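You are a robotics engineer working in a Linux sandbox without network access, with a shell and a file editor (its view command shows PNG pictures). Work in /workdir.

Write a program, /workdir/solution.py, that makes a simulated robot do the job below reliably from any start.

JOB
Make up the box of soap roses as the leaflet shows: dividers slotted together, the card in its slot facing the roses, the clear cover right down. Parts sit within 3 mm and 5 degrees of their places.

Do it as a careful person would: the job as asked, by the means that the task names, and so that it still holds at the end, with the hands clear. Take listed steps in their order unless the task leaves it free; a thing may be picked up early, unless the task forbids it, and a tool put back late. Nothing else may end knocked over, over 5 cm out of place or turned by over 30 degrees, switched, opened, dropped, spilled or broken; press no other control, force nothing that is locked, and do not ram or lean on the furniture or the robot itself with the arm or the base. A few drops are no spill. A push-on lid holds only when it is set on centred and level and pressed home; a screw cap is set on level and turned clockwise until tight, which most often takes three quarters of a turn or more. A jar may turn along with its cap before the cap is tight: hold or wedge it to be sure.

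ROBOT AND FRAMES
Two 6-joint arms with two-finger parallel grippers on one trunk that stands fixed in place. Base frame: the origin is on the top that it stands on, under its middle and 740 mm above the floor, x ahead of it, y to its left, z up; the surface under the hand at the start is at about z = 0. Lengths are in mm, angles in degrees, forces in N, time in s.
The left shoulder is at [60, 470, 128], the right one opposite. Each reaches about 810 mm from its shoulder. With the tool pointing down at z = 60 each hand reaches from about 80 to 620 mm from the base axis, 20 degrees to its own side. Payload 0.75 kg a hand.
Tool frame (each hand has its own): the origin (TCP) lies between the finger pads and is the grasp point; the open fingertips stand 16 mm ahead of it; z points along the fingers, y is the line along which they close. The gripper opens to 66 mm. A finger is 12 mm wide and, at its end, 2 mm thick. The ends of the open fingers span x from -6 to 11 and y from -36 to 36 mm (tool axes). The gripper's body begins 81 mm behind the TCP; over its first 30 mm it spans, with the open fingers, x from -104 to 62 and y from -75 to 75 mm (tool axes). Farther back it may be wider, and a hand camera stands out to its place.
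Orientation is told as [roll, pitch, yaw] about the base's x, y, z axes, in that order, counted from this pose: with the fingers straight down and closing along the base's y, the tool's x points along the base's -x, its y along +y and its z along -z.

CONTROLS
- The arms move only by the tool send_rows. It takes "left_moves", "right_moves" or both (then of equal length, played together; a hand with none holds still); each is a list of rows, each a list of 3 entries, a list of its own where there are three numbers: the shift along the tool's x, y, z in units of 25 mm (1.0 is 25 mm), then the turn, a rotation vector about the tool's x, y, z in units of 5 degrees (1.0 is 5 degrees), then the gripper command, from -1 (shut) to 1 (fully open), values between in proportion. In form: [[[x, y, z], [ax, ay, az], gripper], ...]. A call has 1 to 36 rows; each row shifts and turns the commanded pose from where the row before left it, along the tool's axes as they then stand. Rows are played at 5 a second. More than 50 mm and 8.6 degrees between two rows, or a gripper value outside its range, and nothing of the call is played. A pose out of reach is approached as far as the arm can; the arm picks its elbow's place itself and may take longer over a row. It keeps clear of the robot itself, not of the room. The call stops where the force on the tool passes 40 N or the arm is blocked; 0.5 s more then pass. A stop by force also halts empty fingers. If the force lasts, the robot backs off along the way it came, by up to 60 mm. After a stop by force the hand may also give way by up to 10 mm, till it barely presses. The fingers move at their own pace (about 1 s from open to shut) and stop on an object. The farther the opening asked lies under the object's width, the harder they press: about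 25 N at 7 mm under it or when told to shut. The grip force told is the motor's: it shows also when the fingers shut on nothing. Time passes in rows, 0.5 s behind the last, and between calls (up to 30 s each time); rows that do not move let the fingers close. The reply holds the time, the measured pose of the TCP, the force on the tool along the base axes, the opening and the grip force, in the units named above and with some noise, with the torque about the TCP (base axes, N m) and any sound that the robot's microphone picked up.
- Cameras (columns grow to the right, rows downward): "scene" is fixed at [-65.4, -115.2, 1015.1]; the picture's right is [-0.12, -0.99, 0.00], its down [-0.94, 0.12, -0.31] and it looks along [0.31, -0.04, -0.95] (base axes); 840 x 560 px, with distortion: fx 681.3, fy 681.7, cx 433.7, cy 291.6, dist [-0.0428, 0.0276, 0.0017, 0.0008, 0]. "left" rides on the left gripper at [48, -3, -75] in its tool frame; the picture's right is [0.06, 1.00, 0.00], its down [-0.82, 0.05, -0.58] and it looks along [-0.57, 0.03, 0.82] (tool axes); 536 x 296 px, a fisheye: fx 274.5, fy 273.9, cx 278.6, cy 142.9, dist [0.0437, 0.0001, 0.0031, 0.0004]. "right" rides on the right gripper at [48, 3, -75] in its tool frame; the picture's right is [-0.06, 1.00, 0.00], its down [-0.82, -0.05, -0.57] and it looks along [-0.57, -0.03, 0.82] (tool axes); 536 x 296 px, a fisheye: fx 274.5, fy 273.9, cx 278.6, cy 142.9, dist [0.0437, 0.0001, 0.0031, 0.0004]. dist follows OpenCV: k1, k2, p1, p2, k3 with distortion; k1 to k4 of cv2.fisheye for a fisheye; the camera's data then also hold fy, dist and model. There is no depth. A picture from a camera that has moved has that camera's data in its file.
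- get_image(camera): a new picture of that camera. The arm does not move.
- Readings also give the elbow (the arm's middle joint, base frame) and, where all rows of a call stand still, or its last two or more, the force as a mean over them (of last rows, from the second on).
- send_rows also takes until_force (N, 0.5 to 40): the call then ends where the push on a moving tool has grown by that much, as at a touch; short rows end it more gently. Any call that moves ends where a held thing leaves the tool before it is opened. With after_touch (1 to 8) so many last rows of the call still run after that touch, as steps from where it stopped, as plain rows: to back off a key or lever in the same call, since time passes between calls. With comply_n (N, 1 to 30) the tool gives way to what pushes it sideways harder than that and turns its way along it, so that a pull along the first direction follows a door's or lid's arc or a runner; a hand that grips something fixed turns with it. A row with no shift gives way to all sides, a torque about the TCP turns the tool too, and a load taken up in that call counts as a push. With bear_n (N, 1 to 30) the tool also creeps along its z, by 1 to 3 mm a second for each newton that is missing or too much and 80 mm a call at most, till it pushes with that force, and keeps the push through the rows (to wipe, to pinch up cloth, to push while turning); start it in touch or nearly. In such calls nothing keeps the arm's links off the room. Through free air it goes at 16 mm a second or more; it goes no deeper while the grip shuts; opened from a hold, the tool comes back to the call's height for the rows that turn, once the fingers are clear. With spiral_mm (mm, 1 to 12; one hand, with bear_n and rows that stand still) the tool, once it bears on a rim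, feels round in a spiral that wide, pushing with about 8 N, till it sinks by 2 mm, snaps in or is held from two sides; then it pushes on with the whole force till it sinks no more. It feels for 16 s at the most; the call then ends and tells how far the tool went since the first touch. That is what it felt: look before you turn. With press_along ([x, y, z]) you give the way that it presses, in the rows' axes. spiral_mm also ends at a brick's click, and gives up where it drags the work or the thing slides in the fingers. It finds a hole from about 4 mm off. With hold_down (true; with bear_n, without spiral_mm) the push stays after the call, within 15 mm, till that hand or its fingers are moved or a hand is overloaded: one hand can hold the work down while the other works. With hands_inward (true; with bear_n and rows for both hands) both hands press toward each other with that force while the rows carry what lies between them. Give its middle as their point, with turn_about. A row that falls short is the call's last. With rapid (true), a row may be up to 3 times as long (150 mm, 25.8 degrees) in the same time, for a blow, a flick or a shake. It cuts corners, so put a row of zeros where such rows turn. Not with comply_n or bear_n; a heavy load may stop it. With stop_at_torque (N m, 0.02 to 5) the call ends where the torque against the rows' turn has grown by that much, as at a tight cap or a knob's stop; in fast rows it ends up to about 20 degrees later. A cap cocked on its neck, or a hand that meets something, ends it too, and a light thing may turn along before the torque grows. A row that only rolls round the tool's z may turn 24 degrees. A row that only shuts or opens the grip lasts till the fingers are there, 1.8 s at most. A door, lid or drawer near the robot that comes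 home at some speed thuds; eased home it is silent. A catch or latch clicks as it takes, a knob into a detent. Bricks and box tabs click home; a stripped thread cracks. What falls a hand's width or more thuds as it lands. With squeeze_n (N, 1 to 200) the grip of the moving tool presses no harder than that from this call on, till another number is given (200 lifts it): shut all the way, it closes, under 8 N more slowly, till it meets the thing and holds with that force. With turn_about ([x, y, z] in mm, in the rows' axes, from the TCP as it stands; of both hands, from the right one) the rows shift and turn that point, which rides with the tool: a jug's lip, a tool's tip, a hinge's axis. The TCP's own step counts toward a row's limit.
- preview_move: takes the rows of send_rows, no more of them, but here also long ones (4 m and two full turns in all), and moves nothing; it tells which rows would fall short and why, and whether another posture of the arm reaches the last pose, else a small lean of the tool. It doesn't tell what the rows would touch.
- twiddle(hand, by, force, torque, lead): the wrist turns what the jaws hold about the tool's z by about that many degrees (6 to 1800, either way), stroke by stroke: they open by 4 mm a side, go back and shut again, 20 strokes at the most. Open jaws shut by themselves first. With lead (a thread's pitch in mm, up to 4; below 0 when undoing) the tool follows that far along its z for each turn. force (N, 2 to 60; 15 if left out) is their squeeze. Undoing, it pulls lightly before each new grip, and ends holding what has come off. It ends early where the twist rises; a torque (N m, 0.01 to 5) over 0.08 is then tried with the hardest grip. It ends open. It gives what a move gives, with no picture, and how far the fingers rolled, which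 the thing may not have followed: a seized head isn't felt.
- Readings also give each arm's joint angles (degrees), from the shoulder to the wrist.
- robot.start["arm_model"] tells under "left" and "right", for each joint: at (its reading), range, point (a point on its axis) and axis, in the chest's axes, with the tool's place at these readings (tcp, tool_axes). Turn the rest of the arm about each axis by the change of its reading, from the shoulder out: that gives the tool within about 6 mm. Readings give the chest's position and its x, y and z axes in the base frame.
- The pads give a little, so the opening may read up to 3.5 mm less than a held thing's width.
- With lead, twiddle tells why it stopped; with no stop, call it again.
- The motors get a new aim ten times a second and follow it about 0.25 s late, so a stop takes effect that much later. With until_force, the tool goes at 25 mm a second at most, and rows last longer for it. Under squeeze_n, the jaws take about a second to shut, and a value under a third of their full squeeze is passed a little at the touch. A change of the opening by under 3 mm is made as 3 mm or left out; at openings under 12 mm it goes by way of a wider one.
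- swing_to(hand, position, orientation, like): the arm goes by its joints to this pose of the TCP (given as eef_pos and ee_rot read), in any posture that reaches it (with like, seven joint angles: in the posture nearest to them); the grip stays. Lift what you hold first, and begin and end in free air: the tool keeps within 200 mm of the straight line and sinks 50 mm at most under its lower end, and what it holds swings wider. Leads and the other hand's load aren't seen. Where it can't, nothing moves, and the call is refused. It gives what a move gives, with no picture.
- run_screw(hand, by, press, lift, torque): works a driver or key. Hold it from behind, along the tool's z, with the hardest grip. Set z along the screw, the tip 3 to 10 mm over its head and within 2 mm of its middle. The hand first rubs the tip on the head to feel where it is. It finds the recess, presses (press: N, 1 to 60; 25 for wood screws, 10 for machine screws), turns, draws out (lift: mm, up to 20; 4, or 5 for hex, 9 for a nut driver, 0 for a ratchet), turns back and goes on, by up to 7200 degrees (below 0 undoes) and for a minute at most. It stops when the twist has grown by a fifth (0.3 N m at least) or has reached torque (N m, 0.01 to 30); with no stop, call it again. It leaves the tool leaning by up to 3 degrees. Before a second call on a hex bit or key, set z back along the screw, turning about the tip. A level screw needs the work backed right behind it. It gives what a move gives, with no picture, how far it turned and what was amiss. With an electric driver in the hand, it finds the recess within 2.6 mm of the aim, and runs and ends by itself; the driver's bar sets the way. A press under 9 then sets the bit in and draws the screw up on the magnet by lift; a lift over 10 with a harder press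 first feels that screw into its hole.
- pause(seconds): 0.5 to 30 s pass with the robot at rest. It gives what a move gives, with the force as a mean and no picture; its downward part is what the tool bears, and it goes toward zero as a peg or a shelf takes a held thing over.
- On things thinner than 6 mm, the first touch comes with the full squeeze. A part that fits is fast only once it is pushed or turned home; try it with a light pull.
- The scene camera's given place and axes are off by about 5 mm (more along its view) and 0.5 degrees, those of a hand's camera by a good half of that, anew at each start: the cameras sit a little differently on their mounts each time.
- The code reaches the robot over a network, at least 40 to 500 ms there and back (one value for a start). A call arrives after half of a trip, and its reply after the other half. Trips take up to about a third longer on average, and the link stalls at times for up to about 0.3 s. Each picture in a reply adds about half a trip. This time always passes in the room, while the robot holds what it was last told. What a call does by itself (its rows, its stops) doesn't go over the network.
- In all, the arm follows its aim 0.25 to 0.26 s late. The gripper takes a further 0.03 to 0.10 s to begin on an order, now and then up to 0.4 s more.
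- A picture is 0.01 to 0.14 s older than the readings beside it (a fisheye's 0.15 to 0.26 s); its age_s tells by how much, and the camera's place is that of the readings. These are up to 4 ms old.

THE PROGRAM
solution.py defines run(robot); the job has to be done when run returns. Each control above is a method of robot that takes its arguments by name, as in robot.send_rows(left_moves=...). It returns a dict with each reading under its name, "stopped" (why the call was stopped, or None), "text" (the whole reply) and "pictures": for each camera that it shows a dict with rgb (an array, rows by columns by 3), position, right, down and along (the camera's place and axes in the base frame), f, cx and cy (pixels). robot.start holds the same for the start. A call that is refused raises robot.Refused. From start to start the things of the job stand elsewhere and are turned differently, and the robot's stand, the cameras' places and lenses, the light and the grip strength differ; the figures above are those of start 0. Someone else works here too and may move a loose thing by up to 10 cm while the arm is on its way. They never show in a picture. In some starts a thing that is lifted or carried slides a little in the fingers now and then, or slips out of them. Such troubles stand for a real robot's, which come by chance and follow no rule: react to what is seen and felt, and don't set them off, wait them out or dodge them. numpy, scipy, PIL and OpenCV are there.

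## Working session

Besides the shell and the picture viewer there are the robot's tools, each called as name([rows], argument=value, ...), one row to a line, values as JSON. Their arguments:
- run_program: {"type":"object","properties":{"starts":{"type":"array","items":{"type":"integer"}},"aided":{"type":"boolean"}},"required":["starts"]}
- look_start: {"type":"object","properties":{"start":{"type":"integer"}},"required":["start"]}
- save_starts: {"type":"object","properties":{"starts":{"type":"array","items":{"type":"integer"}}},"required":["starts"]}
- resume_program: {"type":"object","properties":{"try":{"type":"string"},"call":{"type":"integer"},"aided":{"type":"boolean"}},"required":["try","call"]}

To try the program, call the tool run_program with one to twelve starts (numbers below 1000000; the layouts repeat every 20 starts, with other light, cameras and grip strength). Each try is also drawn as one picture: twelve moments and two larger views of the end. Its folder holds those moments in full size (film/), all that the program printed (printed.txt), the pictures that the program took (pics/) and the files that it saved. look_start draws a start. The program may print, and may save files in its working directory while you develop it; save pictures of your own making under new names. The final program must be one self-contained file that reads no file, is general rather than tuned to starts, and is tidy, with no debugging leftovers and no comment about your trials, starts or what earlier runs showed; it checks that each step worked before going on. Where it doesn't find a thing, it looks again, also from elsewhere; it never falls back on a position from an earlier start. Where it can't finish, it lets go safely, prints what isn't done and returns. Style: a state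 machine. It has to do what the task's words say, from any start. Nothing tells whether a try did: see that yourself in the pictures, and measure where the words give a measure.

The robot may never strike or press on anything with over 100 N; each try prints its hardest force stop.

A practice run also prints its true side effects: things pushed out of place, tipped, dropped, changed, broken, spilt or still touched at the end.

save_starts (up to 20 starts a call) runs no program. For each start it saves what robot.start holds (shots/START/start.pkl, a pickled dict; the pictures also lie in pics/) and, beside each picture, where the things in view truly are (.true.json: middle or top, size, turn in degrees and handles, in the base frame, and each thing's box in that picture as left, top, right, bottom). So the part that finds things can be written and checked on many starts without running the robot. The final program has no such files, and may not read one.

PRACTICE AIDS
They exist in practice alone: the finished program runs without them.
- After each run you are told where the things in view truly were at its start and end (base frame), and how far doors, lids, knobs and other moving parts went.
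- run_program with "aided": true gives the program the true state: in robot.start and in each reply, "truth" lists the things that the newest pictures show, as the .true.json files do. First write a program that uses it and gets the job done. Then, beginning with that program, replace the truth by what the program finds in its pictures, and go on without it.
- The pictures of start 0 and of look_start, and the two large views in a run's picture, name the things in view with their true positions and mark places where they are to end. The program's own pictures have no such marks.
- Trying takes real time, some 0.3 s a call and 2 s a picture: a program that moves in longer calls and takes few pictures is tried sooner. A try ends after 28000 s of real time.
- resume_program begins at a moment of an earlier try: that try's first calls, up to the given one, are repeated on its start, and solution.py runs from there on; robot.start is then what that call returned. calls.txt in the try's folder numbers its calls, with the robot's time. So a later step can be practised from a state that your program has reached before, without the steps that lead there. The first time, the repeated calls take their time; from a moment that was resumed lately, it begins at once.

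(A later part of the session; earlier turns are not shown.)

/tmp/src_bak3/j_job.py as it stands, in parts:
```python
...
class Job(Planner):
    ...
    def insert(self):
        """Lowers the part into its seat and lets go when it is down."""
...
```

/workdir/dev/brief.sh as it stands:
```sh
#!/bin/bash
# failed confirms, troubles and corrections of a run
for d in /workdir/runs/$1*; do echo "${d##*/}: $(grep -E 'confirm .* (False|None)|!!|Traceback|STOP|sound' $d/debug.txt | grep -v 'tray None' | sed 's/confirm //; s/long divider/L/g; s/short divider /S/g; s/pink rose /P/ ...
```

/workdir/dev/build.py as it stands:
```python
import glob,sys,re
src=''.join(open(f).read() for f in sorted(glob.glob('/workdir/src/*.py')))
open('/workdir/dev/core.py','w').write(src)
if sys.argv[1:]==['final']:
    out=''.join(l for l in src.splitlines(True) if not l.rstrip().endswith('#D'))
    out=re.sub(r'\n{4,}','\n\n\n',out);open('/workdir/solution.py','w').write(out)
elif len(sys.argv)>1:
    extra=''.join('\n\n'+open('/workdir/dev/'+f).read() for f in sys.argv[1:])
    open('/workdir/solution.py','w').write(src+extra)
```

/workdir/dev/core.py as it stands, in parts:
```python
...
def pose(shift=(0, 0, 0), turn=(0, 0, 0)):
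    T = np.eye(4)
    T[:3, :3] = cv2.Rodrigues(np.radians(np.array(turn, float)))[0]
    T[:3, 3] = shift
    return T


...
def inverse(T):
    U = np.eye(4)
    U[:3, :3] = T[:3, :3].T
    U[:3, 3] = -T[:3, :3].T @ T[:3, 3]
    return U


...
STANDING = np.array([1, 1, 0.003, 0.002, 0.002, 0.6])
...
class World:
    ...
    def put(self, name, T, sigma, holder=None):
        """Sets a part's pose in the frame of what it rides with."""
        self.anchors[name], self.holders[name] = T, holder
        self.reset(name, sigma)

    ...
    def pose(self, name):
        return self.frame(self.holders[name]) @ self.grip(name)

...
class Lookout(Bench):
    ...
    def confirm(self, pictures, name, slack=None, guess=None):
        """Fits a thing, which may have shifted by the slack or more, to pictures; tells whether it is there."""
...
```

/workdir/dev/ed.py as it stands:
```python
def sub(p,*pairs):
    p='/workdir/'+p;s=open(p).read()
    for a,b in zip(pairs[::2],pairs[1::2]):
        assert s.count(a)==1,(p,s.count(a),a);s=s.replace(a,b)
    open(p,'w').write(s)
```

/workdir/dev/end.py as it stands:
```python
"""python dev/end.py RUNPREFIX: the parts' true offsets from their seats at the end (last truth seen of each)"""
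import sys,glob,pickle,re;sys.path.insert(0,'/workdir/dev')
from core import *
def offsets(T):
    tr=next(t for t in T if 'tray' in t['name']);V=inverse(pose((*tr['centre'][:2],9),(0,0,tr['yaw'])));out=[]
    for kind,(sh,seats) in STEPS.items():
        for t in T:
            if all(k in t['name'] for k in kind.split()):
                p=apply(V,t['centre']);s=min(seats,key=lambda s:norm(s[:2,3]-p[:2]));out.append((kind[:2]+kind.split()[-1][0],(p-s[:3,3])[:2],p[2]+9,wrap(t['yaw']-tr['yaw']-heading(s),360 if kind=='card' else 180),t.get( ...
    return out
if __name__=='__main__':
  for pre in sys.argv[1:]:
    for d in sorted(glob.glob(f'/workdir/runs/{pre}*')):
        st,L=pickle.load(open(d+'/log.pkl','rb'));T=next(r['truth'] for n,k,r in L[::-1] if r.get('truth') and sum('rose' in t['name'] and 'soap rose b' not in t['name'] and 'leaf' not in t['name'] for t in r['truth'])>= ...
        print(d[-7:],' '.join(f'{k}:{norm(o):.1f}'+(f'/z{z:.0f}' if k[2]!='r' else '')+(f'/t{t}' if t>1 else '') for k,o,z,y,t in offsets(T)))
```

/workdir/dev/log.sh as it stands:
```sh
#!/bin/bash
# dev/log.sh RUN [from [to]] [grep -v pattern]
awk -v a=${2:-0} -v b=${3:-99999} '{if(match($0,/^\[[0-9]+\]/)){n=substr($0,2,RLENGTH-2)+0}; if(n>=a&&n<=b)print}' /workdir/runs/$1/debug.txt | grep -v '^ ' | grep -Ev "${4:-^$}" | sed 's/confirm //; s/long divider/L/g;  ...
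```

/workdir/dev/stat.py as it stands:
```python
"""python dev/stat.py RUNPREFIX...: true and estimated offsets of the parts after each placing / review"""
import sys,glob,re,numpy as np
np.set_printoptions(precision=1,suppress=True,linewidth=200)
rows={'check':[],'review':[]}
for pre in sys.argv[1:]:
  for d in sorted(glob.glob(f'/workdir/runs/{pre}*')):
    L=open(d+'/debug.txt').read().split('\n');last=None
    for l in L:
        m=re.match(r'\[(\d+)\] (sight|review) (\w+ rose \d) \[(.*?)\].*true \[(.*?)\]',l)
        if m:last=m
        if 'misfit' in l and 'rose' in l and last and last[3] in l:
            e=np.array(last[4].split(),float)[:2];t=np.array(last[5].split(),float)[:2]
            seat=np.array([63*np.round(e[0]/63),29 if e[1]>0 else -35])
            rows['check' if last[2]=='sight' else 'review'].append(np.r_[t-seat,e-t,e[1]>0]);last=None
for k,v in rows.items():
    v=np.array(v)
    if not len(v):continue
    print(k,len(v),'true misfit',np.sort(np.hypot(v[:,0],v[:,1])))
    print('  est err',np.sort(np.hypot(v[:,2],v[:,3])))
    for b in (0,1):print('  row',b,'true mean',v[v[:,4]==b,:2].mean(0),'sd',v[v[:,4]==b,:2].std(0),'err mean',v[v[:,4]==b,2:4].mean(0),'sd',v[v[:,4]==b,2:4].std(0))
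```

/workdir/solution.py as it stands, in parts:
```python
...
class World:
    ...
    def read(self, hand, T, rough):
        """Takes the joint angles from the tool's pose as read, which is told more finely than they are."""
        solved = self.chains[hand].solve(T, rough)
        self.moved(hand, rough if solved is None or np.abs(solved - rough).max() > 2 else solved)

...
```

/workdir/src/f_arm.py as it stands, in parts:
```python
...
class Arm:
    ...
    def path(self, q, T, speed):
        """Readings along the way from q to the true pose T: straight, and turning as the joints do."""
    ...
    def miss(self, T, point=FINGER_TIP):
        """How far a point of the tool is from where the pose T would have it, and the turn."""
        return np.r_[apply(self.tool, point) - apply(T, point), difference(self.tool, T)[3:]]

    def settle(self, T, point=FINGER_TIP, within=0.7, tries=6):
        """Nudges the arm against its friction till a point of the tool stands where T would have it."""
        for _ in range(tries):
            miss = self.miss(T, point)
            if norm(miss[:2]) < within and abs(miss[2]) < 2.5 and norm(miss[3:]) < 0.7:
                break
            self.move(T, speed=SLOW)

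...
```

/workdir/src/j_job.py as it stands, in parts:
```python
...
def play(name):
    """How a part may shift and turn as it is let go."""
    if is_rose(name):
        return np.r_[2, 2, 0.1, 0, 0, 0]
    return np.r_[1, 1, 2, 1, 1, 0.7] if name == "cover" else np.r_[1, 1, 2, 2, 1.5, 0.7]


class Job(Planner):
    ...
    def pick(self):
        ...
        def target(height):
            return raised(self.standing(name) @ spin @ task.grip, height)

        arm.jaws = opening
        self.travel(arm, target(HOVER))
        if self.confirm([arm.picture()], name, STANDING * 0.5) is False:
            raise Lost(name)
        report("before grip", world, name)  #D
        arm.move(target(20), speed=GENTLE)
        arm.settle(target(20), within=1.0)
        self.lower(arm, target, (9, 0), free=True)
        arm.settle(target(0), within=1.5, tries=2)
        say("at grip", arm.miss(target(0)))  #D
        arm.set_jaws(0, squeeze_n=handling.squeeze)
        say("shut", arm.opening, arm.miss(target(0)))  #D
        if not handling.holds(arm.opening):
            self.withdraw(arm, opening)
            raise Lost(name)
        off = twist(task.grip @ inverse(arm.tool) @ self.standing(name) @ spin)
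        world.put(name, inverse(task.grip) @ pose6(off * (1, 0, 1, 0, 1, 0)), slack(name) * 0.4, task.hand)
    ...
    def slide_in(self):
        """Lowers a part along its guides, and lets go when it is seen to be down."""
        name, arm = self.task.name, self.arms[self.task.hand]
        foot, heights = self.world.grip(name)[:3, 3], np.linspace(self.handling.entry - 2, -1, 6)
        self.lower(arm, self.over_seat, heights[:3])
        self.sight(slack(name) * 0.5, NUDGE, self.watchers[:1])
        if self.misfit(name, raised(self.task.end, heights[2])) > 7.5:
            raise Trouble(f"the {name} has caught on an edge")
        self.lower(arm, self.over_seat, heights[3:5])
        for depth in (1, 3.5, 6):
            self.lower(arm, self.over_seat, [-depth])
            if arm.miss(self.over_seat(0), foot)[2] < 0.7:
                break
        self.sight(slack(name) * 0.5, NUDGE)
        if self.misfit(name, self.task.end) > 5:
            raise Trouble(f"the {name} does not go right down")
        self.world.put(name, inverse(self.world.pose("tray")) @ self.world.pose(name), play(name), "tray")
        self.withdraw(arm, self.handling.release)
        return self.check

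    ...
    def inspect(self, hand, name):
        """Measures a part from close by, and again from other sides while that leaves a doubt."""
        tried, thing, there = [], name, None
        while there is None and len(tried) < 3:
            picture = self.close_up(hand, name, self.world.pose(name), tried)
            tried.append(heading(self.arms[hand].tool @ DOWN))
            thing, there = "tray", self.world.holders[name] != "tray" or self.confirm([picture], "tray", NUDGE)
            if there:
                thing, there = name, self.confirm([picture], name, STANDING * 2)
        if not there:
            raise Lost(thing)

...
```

View /workdir/dev/a.png

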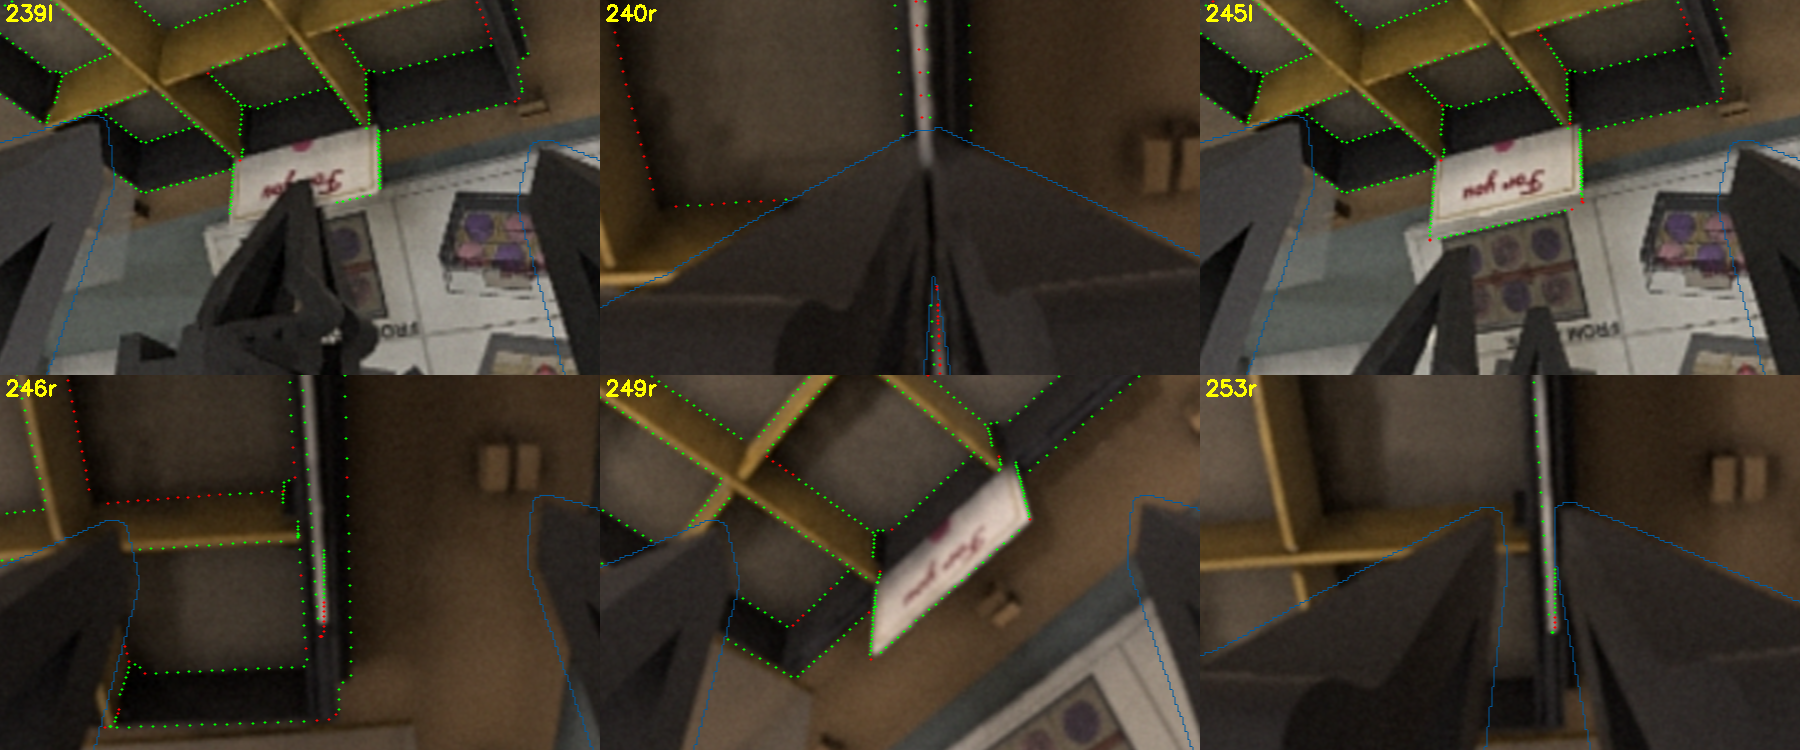

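```bash
cd /workdir && export OMP_NUM_THREADS=1 OPENBLAS_NUM_THREADS=1 && python - <<'E'
import sys;sys.path.insert(0,'dev')
from ed import sub
sub('src/j_job.py','''    return np.r_[1, 1, 2, 1, 1, 0.7] if name == "cover" else np.r_[1, 1, 2, 2, 1.5, 0.7]
''','''    if name == "card":
        return np.r_[1.5, 1, 0.1, 2, 0.1, 0.7]
    return np.r_[1, 1, 2, 1, 1, 0.7] if name == "cover" else np.r_[1, 1, 2, 2, 1.5, 0.7]
''','''        for depth in (1, 3.5, 6):
''','''        for depth in (0,) if name == "card" else (1, 3.5, 6):
''','''        self.world.put(name, inverse(self.world.pose("tray")) @ self.world.pose(name), play(name), "tray")
''','''        T = self.task.end if name == "card" else inverse(self.world.pose("tray")) @ self.world.pose(name)
        self.world.put(name, T, play(name), "tray")
''','''lets go when it is seen to be down."""''','''lets go when it is seen to be down; the card drops home."""''',
'''thing, there = name, self.confirm([picture], name, STANDING * 2)''','''thing, there = name, self.confirm([picture], name, play(name) if seated else STANDING * 2)''',
'''        tried, thing, there = [], name, None
''','''        seated, tried, thing, there = self.world.holders[name] == "tray", [], name, None
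''','''self.world.holders[name] != "tray" or self.confirm''','''not seated or self.confirm''',
'arm.settle(target(0), within=1.5, tries=2)','arm.settle(target(0), within=1.5, tries=3)')
sub('src/f_arm.py','abs(miss[2]) < 2.5','abs(miss[2]) < 2')
E
dev/log.sh 019_start19 146 149; python dev/pics.py 019_start19 3 1 143-158 2>&1 | tail -2; cat dev/pics.py; grep -h "shut" runs/01[89]*/debug.txt | sed 's/.*shut //' | awk '$1<40 && $1>2 && ($1<12||$1>15)'
```

```text
[146] down 9 [0.5 -1.2 -1.5]
[147] down 0 [0.5 -0.8 -2.3]
[147] at grip [0.47 -0.77 -2.33 -0.23 0.17 -0.16]
[148] shut 15.7 [-0.53 -0.6 -3.73 -0.33 0.17 -0.11]
"""python dev/pics.py RUNDIR cols scale calls...: plain pictures of the listed calls (a-b for ranges)."""
import sys;sys.path.insert(0,'/workdir/dev')
from replay import *
st,L=load('/workdir/runs/'+sys.argv[1]);s=float(sys.argv[3]);ims=[]
for a in sys.argv[4:]:
    lo,hi=map(int,a.split('-')) if '-' in a else (int(a),)*2
    for i in range(lo,min(hi,len(L))+1):
        for c,p in L[i-1][2]['pictures'].items():
            im=cv2.resize(cv2.imread(p['file']),(int(536*s),int(296*s)),interpolation=cv2.INTER_CUBIC);cv2.putText(im,f'{i}{c[0]}',(5,20),0,.7,(0,255,255),2);ims.append(im)
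sheet(ims,int(sys.argv[2]))
15.7 [-0.53 -0.6  -3.73 -0.33  0.17 -0.11]
```

```bash
cd /workdir && python dev/build.py rec.py && python -c "import ast;ast.parse(open('solution.py').read())"
```

```text
(no output)
```

run_program(starts=[20,23,25,27,28,30,32,33,36,37,54,41], aided=true)

```text
start 20: the program ran to its end; ended at 1019 s after 517 calls; force stops 0; side effects: none; picture: runs/020_start20/film.png
truly, at the start (base frame, mm): gift tray middle [296.0, -169.0, 27.0], turned -91.0 degrees; long divider middle [443.0, -170.0, 23.0], turned -91.0 degrees; short divider middle [400.0, -20.0, 23.0], turned -1.0 degrees; short divider middle [401.0, 30.0, 23.0], turned -1.0 degrees; pink soap rose middle [245.0, -18.0, 30.0], turned -91.0 degrees; purple soap rose middle [246.0, 52.0, 29.0], turned -41.0 degrees; pink soap rose middle [247.0, 122.0, 30.0], turned 9.0 degrees; purple soap rose middle [317.0, 121.0, 29.0], turned 59.0 degrees; pink soap rose middle [452.0, 120.0, 30.0], turned 109.0 degrees; purple soap rose middle [385.0, 120.0, 29.0], turned 159.0 degrees; message card middle [440.0, -385.0, 38.0], turned -91.0 degrees; clear cover middle [305.0, -504.0, 52.0], turned -13.0 degrees; soap rose board middle [338.0, -169.0, 9.0], turned -91.0 degrees; soap rose leaflet middle [598.0, -95.0, 133.0], turned -91.0 degrees; kraft stock box middle [688.0, 204.0, 23.0], turned -88.0 degrees
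truly, at the end (base frame, mm): gift tray middle [300.0, -163.0, 27.0], turned -91.0 degrees; long divider middle [297.0, -163.0, 33.0], turned -91.0 degrees; short divider middle [297.0, -194.0, 33.0], turned -1.0 degrees; short divider middle [298.0, -132.0, 33.0], turned -1.0 degrees; pink soap rose middle [265.0, -162.0, 40.0], turned -136.0 degrees; purple soap rose middle [264.0, -225.0, 39.0], turned 62.0 degrees; pink soap rose middle [329.0, -101.0, 40.0], turned 145.0 degrees; purple soap rose middle [267.0, -100.0, 39.0], turned 13.0 degrees; pink soap rose middle [329.0, -226.0, 40.0], turned -117.0 degrees; purple soap rose middle [329.0, -163.0, 39.0], turned 165.0 degrees; message card middle [364.0, -165.0, 48.0], turned -90.0 degrees; clear cover middle [299.0, -164.0, 62.0], turned 89.0 degrees; soap rose board middle [338.0, -169.0, 9.0], turned -91.0 degrees
The box is made up.

start 23: the program ran to its end; ended at 961 s after 471 calls; force stops 0; side effects: none; picture: runs/020_start23/film.png
truly, at the start (base frame, mm): gift tray middle [278.0, -33.0, 27.0], turned -98.0 degrees; long divider middle [424.0, -53.0, 23.0], turned -98.0 degrees; short divider middle [400.0, 101.0, 23.0], turned -8.0 degrees; short divider middle [407.0, 151.0, 23.0], turned -8.0 degrees; pink soap rose middle [247.0, 123.0, 30.0], turned -98.0 degrees; purple soap rose middle [256.0, 192.0, 29.0], turned -48.0 degrees; pink soap rose middle [266.0, 262.0, 30.0], turned 2.0 degrees; purple soap rose middle [336.0, 252.0, 29.0], turned 52.0 degrees; pink soap rose middle [469.0, 233.0, 30.0], turned 102.0 degrees; purple soap rose middle [403.0, 242.0, 29.0], turned 152.0 degrees; message card middle [393.0, -266.0, 38.0], turned -98.0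 degrees; clear cover middle [240.0, -287.0, 52.0], turned 78.0 degrees; soap rose board middle [320.0, -39.0, 9.0], turned -98.0 degrees; soap rose leaflet middle [620.0, -38.0, 133.0], turned -88.0 degrees; kraft stock box middle [688.0, 304.0, 23.0], turned -88.0 degrees; kraft stock box middle [688.0, 396.0, 23.0], turned -94.0 degrees
truly, at the end (base frame, mm): gift tray middle [280.0, -32.0, 27.0], turned -98.0 degrees; long divider middle [277.0, -32.0, 33.0], turned -98.0 degrees; short divider middle [273.0, -63.0, 33.0], turned -8.0 degrees; short divider middle [282.0, -1.0, 33.0], turned 172.0 degrees; pink soap rose middle [319.0, 27.0, 40.0], turned -59.0 degrees; purple soap rose middle [307.0, -36.0, 39.0], turned 155.0 degrees; pink soap rose middle [299.0, -98.0, 40.0], turned 53.0 degrees; purple soap rose middle [255.0, 36.0, 39.0], turned 91.0 degrees; pink soap rose middle [245.0, -27.0, 40.0], turned 140.0 degrees; purple soap rose middle [237.0, -90.0, 39.0], turned 99.0 degrees; message card middle [344.0, -40.0, 48.0], turned -97.0 degrees; clear cover middle [282.0, -31.0, 62.0], turned 82.0 degrees
The box is made up.

start 25: the program ran to its end; ended at 861 s after 435 calls; force stops 0; side effects: none; picture: runs/020_start25/film.png
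truly, at the start (base frame, mm): gift tray middle [305.0, -169.0, 27.0], turned -90.0 degrees; long divider middle [452.0, -170.0, 23.0], turned -90.0 degrees; short divider middle [407.0, -20.0, 23.0], turned 0.0 degrees; short divider middle [407.0, 30.0, 23.0], turned 0.0 degrees; pink soap rose middle [252.0, -19.0, 30.0], turned -90.0 degrees; purple soap rose middle [253.0, 51.0, 29.0], turned -40.0 degrees; pink soap rose middle [253.0, 121.0, 30.0], turned 10.0 degrees; purple soap rose middle [323.0, 121.0, 29.0], turned 60.0 degrees; pink soap rose middle [458.0, 120.0, 30.0], turned 110.0 degrees; purple soap rose middle [391.0, 120.0, 29.0], turned 160.0 degrees; message card middle [449.0, -385.0, 38.0], turned -90.0 degrees; clear cover middle [314.0, -458.0, 52.0], turned -178.0 degrees; soap rose board middle [347.0, -170.0, 9.0], turned -90.0 degrees; soap rose leaflet middle [600.0, -178.0, 133.0], turned -90.0 degrees; kraft stock box middle [688.0, 204.0, 23.0], turned -88.0 degrees; kraft stock box middle [688.0, 296.0, 23.0], turned -94.0 degrees
truly, at the end (base frame, mm): gift tray middle [307.0, -168.0, 27.0], turned -90.0 degrees; long divider middle [304.0, -168.0, 33.0], turned 90.0 degrees; short divider middle [304.0, -137.0, 33.0], turned 0.0 degrees; short divider middle [304.0, -200.0, 33.0], turned 0.0 degrees; pink soap rose middle [271.0, -170.0, 40.0], turned 37.0 degrees; purple soap rose middle [272.0, -106.0, 39.0], turned 169.0 degrees; pink soap rose middle [337.0, -233.0, 40.0], turned 69.0 degrees; purple soap rose middle [336.0, -169.0, 39.0], turned -45.0 degrees; pink soap rose middle [336.0, -106.0, 40.0], turned -24.0 degrees; purple soap rose middle [272.0, -232.0, 39.0], turned 115.0 degrees; message card middle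 [372.0, -169.0, 48.0], turned -90.0 degrees; clear cover middle [308.0, -169.0, 62.0], turned 90.0 degrees; soap rose board middle [346.0, -170.0, 9.0], turned -90.0 degrees
The box is made up.

start 27: the program ran to its end; ended at 1168 s after 602 calls; force stops 0; side effects: none; picture: runs/020_start27/film.png
truly, at the start (base frame, mm): gift tray middle [310.0, -162.0, 27.0], turned -89.0 degrees; long divider middle [457.0, -159.0, 23.0], turned -89.0 degrees; short divider middle [408.0, -10.0, 23.0], turned 1.0 degrees; short divider middle [407.0, 40.0, 23.0], turned 1.0 degrees; pink soap rose middle [253.0, -13.0, 30.0], turned -89.0 degrees; purple soap rose middle [252.0, 57.0, 29.0], turned -39.0 degrees; pink soap rose middle [250.0, 127.0, 30.0], turned 11.0 degrees; purple soap rose middle [320.0, 128.0, 29.0], turned 61.0 degrees; pink soap rose middle [455.0, 131.0, 30.0], turned 111.0 degrees; purple soap rose middle [388.0, 130.0, 29.0], turned 161.0 degrees; message card middle [460.0, -374.0, 38.0], turned -89.0 degrees; clear cover middle [332.0, -396.0, 52.0], turned 1.0 degrees; soap rose board middle [352.0, -161.0, 9.0], turned -89.0 degrees; soap rose leaflet middle [622.0, -161.0, 133.0], turned -90.0 degrees; kraft stock box middle [688.0, 204.0, 23.0], turned -88.0 degrees; kraft stock box middle [688.0, 296.0, 23.0], turned -94.0 degrees
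truly, at the end (base frame, mm): gift tray middle [308.0, -164.0, 27.0], turned -89.0 degrees; long divider middle [305.0, -165.0, 33.0], turned 91.0 degrees; short divider middle [305.0, -196.0, 33.0], turned 1.0 degrees; short divider middle [304.0, -133.0, 33.0], turned 1.0 degrees; pink soap rose middle [274.0, -164.0, 40.0], turned -133.0 degrees; purple soap rose middle [274.0, -228.0, 39.0], turned -96.0 degrees; pink soap rose middle [337.0, -226.0, 40.0], turned -34.0 degrees; purple soap rose middle [337.0, -163.0, 39.0], turned 135.0 degrees; pink soap rose middle [335.0, -101.0, 40.0], turned -29.0 degrees; purple soap rose middle [273.0, -103.0, 39.0], turned 30.0 degrees; message card middle [373.0, -164.0, 48.0], turned -89.0 degrees; clear cover middle [308.0, -164.0, 62.0], turned -89.0 degrees; soap rose board middle [350.0, -162.0, 9.0], turned -89.0 degrees
The box is made up.

start 28: the program ran to its end; ended at 928 s after 453 calls; force stops 0; side effects: none; picture: runs/020_start28/film.png
truly, at the start (base frame, mm): gift tray middle [222.0, -41.0, 27.0], turned -171.0 degrees; long divider middle [396.0, -44.0, 23.0], turned -91.0 degrees; short divider middle [353.0, 107.0, 23.0], turned -1.0 degrees; short divider middle [354.0, 157.0, 23.0], turned -1.0 degrees; pink soap rose middle [198.0, 109.0, 30.0], turned -91.0 degrees; purple soap rose middle [199.0, 179.0, 29.0], turned -41.0 degrees; pink soap rose middle [201.0, 249.0, 30.0], turned 9.0 degrees; purple soap rose middle [271.0, 248.0, 29.0], turned 59.0 degrees; pink soap rose middle [406.0, 246.0, 30.0], turned 109.0 degrees; purple soap rose middle [339.0, 247.0, 29.0], turned 159.0 degrees; message card middle [392.0, -258.0, 38.0], turned -91.0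 degrees; clear cover middle [208.0, -290.0, 52.0], turned -5.0 degrees; kraft stock box middle [638.0, 396.0, 23.0], turned -94.0 degrees; kraft stock box middle [638.0, 304.0, 23.0], turned -88.0 degrees; kraft stock box middle [638.0, 488.0, 23.0], turned -87.0 degrees; soap rose leaflet middle [560.0, -80.0, 133.0], turned -92.0 degrees
truly, at the end (base frame, mm): gift tray middle [227.0, -44.0, 27.0], turned -171.0 degrees; long divider middle [227.0, -42.0, 33.0], turned -171.0 degrees; short divider middle [258.0, -37.0, 33.0], turned -81.0 degrees; short divider middle [196.0, -47.0, 33.0], turned -81.0 degrees; pink soap rose middle [293.0, -63.0, 40.0], turned -27.0 degrees; purple soap rose middle [233.0, -74.0, 39.0], turned -152.0 degrees; pink soap rose middle [169.0, -84.0, 40.0], turned -25.0 degrees; purple soap rose middle [284.0, -1.0, 39.0], turned 113.0 degrees; pink soap rose middle [221.0, -10.0, 40.0], turned 75.0 degrees; purple soap rose middle [161.0, -21.0, 39.0], turned 125.0 degrees; message card middle [238.0, -108.0, 48.0], turned -171.0 degrees; clear cover middle [228.0, -44.0, 62.0], turned 9.0 degrees
The box is made up.

start 30: the program ran to its end; ended at 1160 s after 493 calls; force stops 0; side effects: none; picture: runs/020_start30/film.png
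truly, at the start (base frame, mm): gift tray middle [272.0, -123.0, 27.0], turned -19.0 degrees; long divider middle [447.0, -75.0, 23.0], turned -90.0 degrees; short divider middle [402.0, 75.0, 23.0], turned 0.0 degrees; short divider middle [402.0, 125.0, 23.0], turned 0.0 degrees; pink soap rose middle [247.0, 75.0, 30.0], turned -90.0 degrees; purple soap rose middle [247.0, 145.0, 29.0], turned -40.0 degrees; pink soap rose middle [247.0, 215.0, 30.0], turned 10.0 degrees; purple soap rose middle [317.0, 215.0, 29.0], turned 60.0 degrees; pink soap rose middle [452.0, 215.0, 30.0], turned 110.0 degrees; purple soap rose middle [385.0, 215.0, 29.0], turned 160.0 degrees; message card middle [446.0, -290.0, 38.0], turned -90.0 degrees; clear cover middle [298.0, -361.0, 52.0], turned -177.0 degrees; soap rose board middle [342.0, -75.0, 9.0], turned -90.0 degrees; soap rose leaflet middle [611.0, -36.0, 133.0], turned -89.0 degrees
truly, at the end (base frame, mm): gift tray middle [273.0, -123.0, 27.0], turned -19.0 degrees; long divider middle [272.0, -126.0, 33.0], turned -19.0 degrees; short divider middle [242.0, -115.0, 33.0], turned -109.0 degrees; short divider middle [302.0, -136.0, 33.0], turned -109.0 degrees; pink soap rose middle [341.0, -117.0, 40.0], turned 72.0 degrees; purple soap rose middle [283.0, -97.0, 39.0], turned -90.0 degrees; pink soap rose middle [222.0, -75.0, 40.0], turned -53.0 degrees; purple soap rose middle [202.0, -136.0, 39.0], turned -94.0 degrees; pink soap rose middle [262.0, -158.0, 40.0], turned 132.0 degrees; purple soap rose middle [322.0, -177.0, 39.0], turned -35.0 degrees; message card middle [294.0, -62.0, 48.0], turned -20.0 degrees; clear cover middle [274.0, -123.0, 62.0], turned 161.0 degrees
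The box is made up.

start 32: the program ran to its end; ended at 985 s after 503 calls; force stops 0; side effects: none; picture: runs/020_start32/film.png
truly, at the start (base frame, mm): gift tray middle [260.0, -139.0, 27.0], turned -16.0 degrees; long divider middle [442.0, -141.0, 23.0], turned -91.0 degrees; short divider middle [401.0, 10.0, 23.0], turned -1.0 degrees; short divider middle [402.0, 60.0, 23.0], turned -1.0 degrees; pink soap rose middle [246.0, 14.0, 30.0], turned -91.0 degrees; purple soap rose middle [248.0, 84.0, 29.0], turned -41.0 degrees; pink soap rose middle [250.0, 154.0, 30.0], turned 9.0 degrees; purple soap rose middle [320.0, 152.0, 29.0], turned 59.0 degrees; pink soap rose middle [455.0, 149.0, 30.0], turned 109.0 degrees; purple soap rose middle [388.0, 151.0, 29.0], turned 159.0 degrees; message card middle [435.0, -356.0, 38.0], turned -91.0 degrees; clear cover middle [296.0, -421.0, 52.0], turned -146.0 degrees; soap rose board middle [337.0, -138.0, 9.0], turned -91.0 degrees; soap rose leaflet middle [609.0, -159.0, 133.0], turned -90.0 degrees; kraft stock box middle [688.0, 204.0, 23.0], turned -88.0 degrees
truly, at the end (base frame, mm): gift tray middle [262.0, -140.0, 27.0], turned -17.0 degrees; long divider middle [262.0, -142.0, 33.0], turned 163.0 degrees; short divider middle [292.0, -152.0, 33.0], turned 73.0 degrees; short divider middle [231.0, -133.0, 33.0], turned -107.0 degrees; pink soap rose middle [331.0, -130.0, 40.0], turned -63.0 degrees; purple soap rose middle [312.0, -190.0, 39.0], turned 16.0 degrees; pink soap rose middle [209.0, -93.0, 39.0], turned -51.0 degrees; purple soap rose middle [270.0, -112.0, 39.0], turned -24.0 degrees; pink soap rose middle [252.0, -174.0, 40.0], turned 45.0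 degrees; purple soap rose middle [192.0, -155.0, 39.0], turned 9.0 degrees; message card middle [281.0, -78.0, 48.0], turned -17.0 degrees; clear cover middle [263.0, -139.0, 62.0], turned 164.0 degrees; soap rose board middle [337.0, -138.0, 9.0], turned -91.0 degrees
The box is made up.

start 33: the program ran to its end; ended at 1057 s after 546 calls; force stops 0; side effects: none; picture: runs/020_start33/film.png
truly, at the start (base frame, mm): gift tray middle [293.0, -189.0, 27.0], turned -88.0 degrees; long divider middle [462.0, -158.0, 23.0], turned -88.0 degrees; short divider middle [412.0, -9.0, 23.0], turned 2.0 degrees; short divider middle [410.0, 41.0, 23.0], turned 2.0 degrees; pink soap rose middle [257.0, -15.0, 30.0], turned -88.0 degrees; purple soap rose middle [254.0, 55.0, 29.0], turned -38.0 degrees; pink soap rose middle [252.0, 125.0, 30.0], turned 12.0 degrees; purple soap rose middle [322.0, 128.0, 29.0], turned 62.0 degrees; pink soap rose middle [457.0, 132.0, 30.0], turned 112.0 degrees; purple soap rose middle [390.0, 130.0, 29.0], turned 162.0 degrees; message card middle [468.0, -373.0, 38.0], turned -88.0 degrees; clear cover middle [319.0, -472.0, 52.0], turned -125.0 degrees; soap rose board middle [357.0, -161.0, 9.0], turned -88.0 degrees; soap rose leaflet middle [622.0, -110.0, 133.0], turned -89.0 degrees; kraft stock box middle [688.0, 204.0, 23.0], turned -88.0 degrees; kraft stock box middle [688.0, 296.0, 23.0], turned -94.0 degrees
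truly, at the end (base frame, mm): gift tray middle [294.0, -190.0, 27.0], turned -88.0 degrees; long divider middle [291.0, -190.0, 33.0], turned 92.0 degrees; short divider middle [289.0, -158.0, 33.0], turned 3.0 degrees; short divider middle [292.0, -221.0, 33.0], turned 2.0 degrees; pink soap rose middle [259.0, -191.0, 40.0], turned 48.0 degrees; purple soap rose middle [256.0, -129.0, 39.0], turned 174.0 degrees; pink soap rose middle [319.0, -125.0, 40.0], turned 61.0 degrees; purple soap rose middle [260.0, -255.0, 39.0], turned 24.0 degrees; pink soap rose middle [326.0, -251.0, 40.0], turned -114.0 degrees; purple soap rose middle [324.0, -189.0, 39.0], turned -44.0 degrees; message card middle [358.0, -188.0, 48.0], turned -86.0 degrees; clear cover middle [293.0, -190.0, 62.0], turned 93.0 degrees; soap rose board middle [357.0, -161.0, 9.0], turned -88.0 degrees
The box is made up.

start 36: the program ran to its end; ended at 988 s after 487 calls; force stops 0; side effects: none; picture: runs/020_start36/film.png
truly, at the start (base frame, mm): gift tray middle [277.0, -76.0, 27.0], turned -178.0 degrees; long divider middle [450.0, -99.0, 23.0], turned -89.0 degrees; short divider middle [403.0, 50.0, 23.0], turned 1.0 degrees; short divider middle [402.0, 100.0, 23.0], turned 1.0 degrees; pink soap rose middle [248.0, 48.0, 30.0], turned -89.0 degrees; purple soap rose middle [247.0, 118.0, 29.0], turned -39.0 degrees; pink soap rose middle [245.0, 188.0, 30.0], turned 11.0 degrees; purple soap rose middle [315.0, 189.0, 29.0], turned 61.0 degrees; pink soap rose middle [450.0, 191.0, 30.0], turned 111.0 degrees; purple soap rose middle [383.0, 190.0, 29.0], turned 161.0 degrees; message card middle [453.0, -314.0, 38.0], turned -89.0 degrees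; clear cover middle [307.0, -422.0, 51.0], turned -37.0 degrees; soap rose board middle [346.0, -101.0, 9.0], turned -89.0 degrees; soap rose leaflet middle [603.0, -96.0, 133.0], turned -88.0 degrees
truly, at the end (base frame, mm): gift tray middle [278.0, -78.0, 27.0], turned -179.0 degrees; long divider middle [278.0, -75.0, 33.0], turned 1.0 degrees; short divider middle [247.0, -75.0, 33.0], turned -89.0 degrees; short divider middle [310.0, -74.0, 33.0], turned -89.0 degrees; pink soap rose middle [343.0, -106.0, 40.0], turned 107.0 degrees; purple soap rose middle [279.0, -105.0, 39.0], turned -127.0 degrees; pink soap rose middle [217.0, -107.0, 39.0], turned -32.0 degrees; purple soap rose middle [341.0, -42.0, 39.0], turned 18.0 degrees; pink soap rose middle [277.0, -42.0, 40.0], turned -25.0 degrees; purple soap rose middle [213.0, -46.0, 39.0], turned -61.0 degrees; message card middle [280.0, -142.0, 48.0], turned -180.0 degrees; clear cover middle [279.0, -78.0, 62.0], turned 1.0 degrees; soap rose board middle [346.0, -100.0, 9.0], turned -89.0 degrees
The box is made up.

start 37: the program ran to its end; ended at 1063 s after 508 calls; force stops 0; side effects: none; picture: runs/020_start37/film.png
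truly, at the start (base frame, mm): gift tray middle [326.0, -191.0, 27.0], turned -72.0 degrees; long divider middle [453.0, -170.0, 23.0], turned -91.0 degrees; short divider middle [412.0, -18.0, 23.0], turned -1.0 degrees; short divider middle [413.0, 31.0, 23.0], turned -1.0 degrees; pink soap rose middle [257.0, -15.0, 30.0], turned -91.0 degrees; purple soap rose middle [259.0, 55.0, 29.0], turned -41.0 degrees; pink soap rose middle [260.0, 125.0, 30.0], turned 9.0 degrees; purple soap rose middle [330.0, 124.0, 29.0], turned 59.0 degrees; pink soap rose middle [465.0, 120.0, 30.0], turned 109.0 degrees; purple soap rose middle [398.0, 122.0, 29.0], turned 159.0 degrees; message card middle [446.0, -384.0, 38.0], turned -91.0 degrees; clear cover middle [317.0, -401.0, 52.0], turned -1.0 degrees; soap rose board middle [348.0, -167.0, 9.0], turned -91.0 degrees; soap rose leaflet middle [611.0, -141.0, 133.0], turned -88.0 degrees; kraft stock box middle [688.0, 204.0, 23.0], turned -88.0 degrees; kraft stock box middle [688.0, 296.0, 23.0], turned -94.0 degrees
truly, at the end (base frame, mm): gift tray middle [331.0, -190.0, 27.0], turned -71.0 degrees; long divider middle [329.0, -192.0, 33.0], turned 109.0 degrees; short divider middle [319.0, -162.0, 33.0], turned 19.0 degrees; short divider middle [338.0, -221.0, 33.0], turned 19.0 degrees; pink soap rose middle [379.0, -241.0, 40.0], turned -119.0 degrees; purple soap rose middle [318.0, -261.0, 39.0], turned 8.0 degrees; pink soap rose middle [339.0, -123.0, 40.0], turned 73.0 degrees; purple soap rose middle [357.0, -182.0, 39.0], turned -141.0 degrees; pink soap rose middle [299.0, -202.0, 40.0], turned 79.0 degrees; purple soap rose middle [279.0, -142.0, 39.0], turned -46.0 degrees; message card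 middle [394.0, -171.0, 48.0], turned -71.0 degrees; clear cover middle [332.0, -190.0, 62.0], turned -71.0 degrees; soap rose board middle [348.0, -167.0, 9.0], turned -92.0 degrees
The box is made up.

start 54: the program ran to its end; ended at 1239 s after 566 calls; force stops 0; side effects: none; picture: runs/020_start54/film.png
truly, at the start (base frame, mm): gift tray middle [282.0, -201.0, 27.0], turned 27.0 degrees; long divider middle [458.0, -168.0, 23.0], turned -89.0 degrees; short divider middle [411.0, -18.0, 23.0], turned 1.0 degrees; short divider middle [410.0, 32.0, 23.0], turned 1.0 degrees; pink soap rose middle [256.0, -20.0, 30.0], turned -89.0 degrees; purple soap rose middle [255.0, 50.0, 29.0], turned -39.0 degrees; pink soap rose middle [254.0, 120.0, 30.0], turned 11.0 degrees; purple soap rose middle [324.0, 121.0, 29.0], turned 61.0 degrees; pink soap rose middle [460.0, 138.0, 30.0], turned 7.0 degrees; purple soap rose middle [392.0, 122.0, 29.0], turned 161.0 degrees; message card middle [459.0, -383.0, 38.0], turned -89.0 degrees; clear cover middle [331.0, -404.0, 52.0], turned 1.0 degrees; soap rose board middle [353.0, -169.0, 9.0], turned -89.0 degrees; soap rose leaflet middle [611.0, -130.0, 133.0], turned -90.0 degrees; kraft stock box middle [688.0, 204.0, 23.0], turned -88.0 degrees
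truly, at the end (base frame, mm): gift tray middle [289.0, -189.0, 27.0], turned 28.0 degrees; long divider middle [290.0, -191.0, 33.0], turned -152.0 degrees; short divider middle [263.0, -206.0, 33.0], turned 118.0 degrees; short divider middle [318.0, -176.0, 33.0], turned 118.0 degrees; pink soap rose middle [305.0, -219.0, 40.0], turned 73.0 degrees; purple soap rose middle [249.0, -249.0, 39.0], turned 31.0 degrees; pink soap rose middle [221.0, -195.0, 39.0], turned 176.0 degrees; purple soap rose middle [277.0, -163.0, 39.0], turned 165.0 degrees; pink soap rose middle [332.0, -135.0, 40.0], turned -100.0 degrees; purple soap rose middle [360.0, -189.0, 39.0], turned 146.0 degrees; message card middle [258.0, -131.0, 48.0], turned 28.0 degrees; clear cover middle [296.0, -469.0, 51.0], turned -1.0 degrees; soap rose board middle [353.0, -169.0, 9.0], turned -89.0 degrees
Not done: cover (the cover has caught on an edge).

start 41: the program ran to its end; ended at 1005 s after 513 calls; force stops 0; side effects: none; picture: runs/020_start41/film.png
truly, at the start (base frame, mm): gift tray middle [267.0, -125.0, 27.0], turned 40.0 degrees; long divider middle [450.0, -85.0, 23.0], turned -92.0 degrees; short divider middle [410.0, 66.0, 23.0], turned -2.0 degrees; short divider middle [412.0, 116.0, 23.0], turned -2.0 degrees; pink soap rose middle [255.0, 72.0, 30.0], turned -92.0 degrees; purple soap rose middle [258.0, 141.0, 29.0], turned -42.0 degrees; pink soap rose middle [260.0, 211.0, 30.0], turned 8.0 degrees; purple soap rose middle [330.0, 209.0, 29.0], turned 58.0 degrees; pink soap rose middle [465.0, 204.0, 30.0], turned 108.0 degrees; purple soap rose middle [398.0, 207.0, 29.0], turned 158.0 degrees; message card middle [441.0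, -300.0, 38.0], turned -92.0 degrees; clear cover middle [298.0, -368.0, 52.0], turned 180.0 degrees; soap rose board middle [345.0, -82.0, 9.0], turned -92.0 degrees; soap rose leaflet middle [613.0, -53.0, 133.0], turned -89.0 degrees
truly, at the end (base frame, mm): gift tray middle [268.0, -121.0, 27.0], turned 41.0 degrees; long divider middle [270.0, -123.0, 33.0], turned 41.0 degrees; short divider middle [294.0, -103.0, 33.0], turned -49.0 degrees; short divider middle [246.0, -144.0, 33.0], turned -49.0 degrees; pink soap rose middle [203.0, -141.0, 39.0], turned -141.0 degrees; purple soap rose middle [250.0, -99.0, 39.0], turned 64.0 degrees; pink soap rose middle [297.0, -59.0, 39.0], turned -86.0 degrees; purple soap rose middle [243.0, -190.0, 39.0], turned -132.0 degrees; pink soap rose middle [292.0, -148.0, 40.0], turned -78.0 degrees; purple soap rose middle [340.0, -108.0, 39.0], turned 161.0 degrees; message card middle [226.0, -74.0, 48.0], turned 41.0 degrees; clear cover middle [269.0, -122.0, 62.0], turned -139.0 degrees; soap rose board middle [345.0, -82.0, 9.0], turned -92.0 degrees
The box is made up.
```

```bash
cd /workdir && export OMP_NUM_THREADS=1 OPENBLAS_NUM_THREADS=1; python dev/end.py 020; python dev/stat.py 020; dev/brief.sh 020 700
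```

```text
start20 lod:0.1/z33 shd:0.7/z33 shd:0.7/z33 cac:0.9/z48 pir:0.4 pir:1.2 pir:1.2 pur:0.4 pur:1.1 pur:0.5 coc:1.4/z62
start23 lod:0.4/z33 shd:0.4/z33 shd:0.8/z33 cac:1.1/z48 pir:1.6 pir:1.0 pir:0.4 pur:1.7 pur:1.2 pur:0.6 coc:2.2/z62
start25 lod:0.0/z33 shd:0.5/z33 shd:0.5/z33 cac:1.4/z48 pir:2.2 pir:2.2 pir:1.0 pur:1.0 pur:1.0 pur:1.0 coc:1.4/z62
start27 lod:0.9/z33 shd:0.7/z33 shd:0.6/z33 cac:1.5/z48 pir:1.2 pir:1.2 pir:1.0 pur:0.4 pur:0.5 pur:1.8 coc:0.0/z62
start28 lod:1.1/z33 shd:1.0/z33 shd:1.2/z33 cac:1.3/z48 pir:0.8 pir:1.5 pir:0.8 pur:2.0 pur:1.4 pur:2.4 coc:1.0/z62
start30 lod:0.2/z33 shd:0.6/z33 shd:0.2/z33 cac:0.5/z48 pir:1.4 pir:0.9 pir:1.9 pur:1.5 pur:0.4 pur:0.9 coc:1.0/z62
start32 lod:1.2/z33 shd:0.8/z33 shd:0.7/z33 cac:0.8/z48 pir:0.7 pir:1.5 pir:0.6 pur:1.9 pur:0.5 pur:0.5 coc:1.4/z62
start33 lod:0.1/z33 shd:1.1/z33 shd:0.6/z33 cac:0.2/z48 pir:0.2 pir:2.1 pir:1.3 pur:1.1 pur:1.5 pur:1.0 coc:1.0/z62
start36 lod:0.1/z33 shd:0.8/z33 shd:0.7/z33 cac:0.9/z48 pir:1.5 pir:1.8 pir:1.1 pur:2.1 pur:0.6 pur:2.4 coc:1.0/z62
start37 lod:1.3/z33 shd:1.4/z33 shd:0.5/z33 cac:3.1/z48 pir:0.9 pir:2.3 pir:1.2 pur:0.4 pur:2.0 pur:1.6 coc:1.0/z62
start41 lod:0.3/z33 shd:0.5/z33 shd:0.2/z33 cac:1.3/z48 pir:1.7 pir:1.3 pir:1.2 pur:1.0 pur:1.3 pur:2.4 coc:1.4/z62
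start54 lod:0.8/z33 shd:0.6/z33 shd:0.9/z33 cac:1.8/z48/t4 pir:1.0 pir:2.4 pir:1.5 pur:0.9 pur:1.7 pur:1.7 coc:280.1/z51/t4
check 77 true misfit [0.  0.  0.1 0.3 0.4 0.4 0.4 0.4 0.4 0.5 0.5 0.6 0.6 0.7 0.7 0.8 0.8 0.8 0.8 0.8 0.8 0.9 0.9 0.9 0.9 1.  1.  1.  1.  1.  1.  1.  1.  1.1 1.1 1.1 1.1 1.1 1.1 1.2 1.2 1.2 1.2 1.2 1.2 1.2 1.3 1.3 1.4
 1.4 1.4 1.5 1.5 1.6 1.7 1.7 1.7 1.7 1.9 1.9 1.9 1.9 2.  2.  2.  2.1 2.1 2.2 2.3 2.3 2.3 2.5 2.5 2.8 3.1 3.1 3.2]
  est err [0.2 0.2 0.2 0.2 0.2 0.2 0.3 0.3 0.3 0.3 0.3 0.4 0.4 0.4 0.4 0.4 0.5 0.5 0.5 0.5 0.5 0.5 0.5 0.5 0.6 0.6 0.6 0.6 0.6 0.6 0.7 0.7 0.7 0.8 0.8 0.8 0.8 0.8 0.8 0.9 0.9 0.9 0.9 0.9 0.9 1.  1.  1.  1.
 1.  1.1 1.1 1.1 1.1 1.1 1.1 1.2 1.2 1.2 1.2 1.2 1.3 1.3 1.3 1.4 1.4 1.4 1.4 1.4 1.4 1.4 1.5 1.5 1.6 1.7 1.7 2.5]
  row 0 true mean [-0.   0.3] sd [0.9 1.2] err mean [-0.  -0.5] sd [0.6 0.6]
  row 1 true mean [ 0.1 -0.2] sd [1. 1.] err mean [-0.2  0.1] sd [0.7 0.6]
review 90 true misfit [0.  0.  0.  0.1 0.2 0.2 0.2 0.4 0.4 0.4 0.4 0.4 0.4 0.5 0.5 0.5 0.5 0.5 0.5 0.5 0.7 0.7 0.8 0.8 0.8 0.8 0.9 0.9 0.9 1.  1.  1.  1.  1.  1.  1.  1.1 1.1 1.1 1.1 1.1 1.1 1.1 1.1 1.2 1.2 1.2 1.2 1.2
 1.2 1.2 1.2 1.2 1.3 1.3 1.3 1.3 1.3 1.4 1.4 1.4 1.4 1.5 1.5 1.5 1.7 1.7 1.7 1.7 1.7 1.9 1.9 1.9 1.9 2.  2.  2.  2.  2.1 2.1 2.1 2.1 2.2 2.2 2.3 2.3 2.6 3.  3.1 3.2]
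  est err [0.1 0.1 0.2 0.2 0.2 0.2 0.3 0.3 0.3 0.3 0.3 0.3 0.4 0.4 0.4 0.4 0.4 0.4 0.5 0.5 0.5 0.5 0.5 0.6 0.6 0.6 0.6 0.6 0.6 0.6 0.7 0.7 0.7 0.7 0.7 0.7 0.7 0.7 0.8 0.8 0.8 0.8 0.8 0.8 0.8 0.8 0.9 0.9 0.9
 0.9 0.9 0.9 0.9 1.  1.  1.  1.  1.  1.1 1.1 1.1 1.2 1.2 1.2 1.2 1.2 1.2 1.2 1.3 1.3 1.3 1.3 1.3 1.4 1.4 1.4 1.4 1.5 1.6 1.6 1.8 1.8 1.8 1.8 1.8 1.8 1.9 2.1 2.2 2.9]
  row 0 true mean [-0.   0.3] sd [0.8 1.1] err mean [-0.2 -0.4] sd [0.8 0.7]
  row 1 true mean [ 0.  -0.2] sd [1. 1.] err mean [-0.1  0.1] sd [0.7 0.7]
020_start20: [158] card None 25/45 0/3 25/42;[365] V3 False 0/60 0/30 0/30;[365] V3 False 0/60 0/30 0/30 x4;[365] !! the V3 LOST; MISFITS card:2.0 P3:2.4 P3:2.6 
020_start23: [275] P2 False 0/60 0/31 0/29;[275] P2 False 0/60 0/31 0/29 x4;[275] !! the P2 LOST; MISFITS S2:2.1 cover:3.0 
020_start25:  MISFITS 
020_start27: [20] tray False 75/283 30/121 45/162;[175] card None 35/67 0/3 35/64; MISFITS L:3.3 card:3.4 card:2.1 V2:2.5 V2:3.5 V1:2.7 V3:2.1 
020_start28: [96] !! the S1 has caught on an edge; MISFITS 
020_start30: [327] V3 False 0/60 0/29 0/31;[327] V3 False 0/60 0/29 0/31 x4;[327] !! the V3 LOST; MISFITS 
020_start32: [52] !! the L has caught on an edge;[483] cover None 93/186 34/50 59/136; MISFITS 
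020_start33: [111] !! the S2 LOST;[512] cover None 0/0 0/0 0/0;[512] cover None 0/0 0/0 0/0 x4;[519] cover None 0/7 0/5 0/2; MISFITS V3:2.6 
020_start36: [128] !! the S1 has caught on an edge;[174] card None 20/43 0/3 20/40;[400] !! the tray LOST;[409] cover None 0/0 0/0 0/0;[409] cover None 0/0 0/0 0/0 x4;[416] cover None 0/0 0/0 0/0;[428] cover None 79/116 6/30 73/86;[428] cover None 78/115 6/31 72/84 x4;[428] !! the cover LOST;[445] cover None 82/112 0/26 82/86;[445] cover None 87/116 6/31 81/85 x4;[445] !! the cover LOST;[460] cover None 84/99 2/16 82/83;[460] cover None 84/99 2/16 82/83 x4;[460] !! the cover LOST; MISFITS 
020_start37: [154] card None 24/48 0/3 24/45;[165] card None 68/130 24/39 44/91;[173] tray False 27/224 11/70 16/154; MISFITS 
020_start41: [480] cover None 90/129 0/34 90/95;[480] cover None 90/132 0/36 90/96 x4;[480] !! the cover LOST; MISFITS card:2.1 
020_start54: [427] cover None 91/122 5/30 86/92;[427] cover None 86/115 3/26 83/89 x4;[457] !! the right hand is held up on its way down;[471] !! the right hand is held up on its way down;[485] !! the right hand is held up on its way down;[505] !! the cover has caught on an edge;[519] !! the cover has caught on an edge;[540] !! the cover has caught on an edge;[556] !! the cover has caught on an edge; MISFITS 
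```

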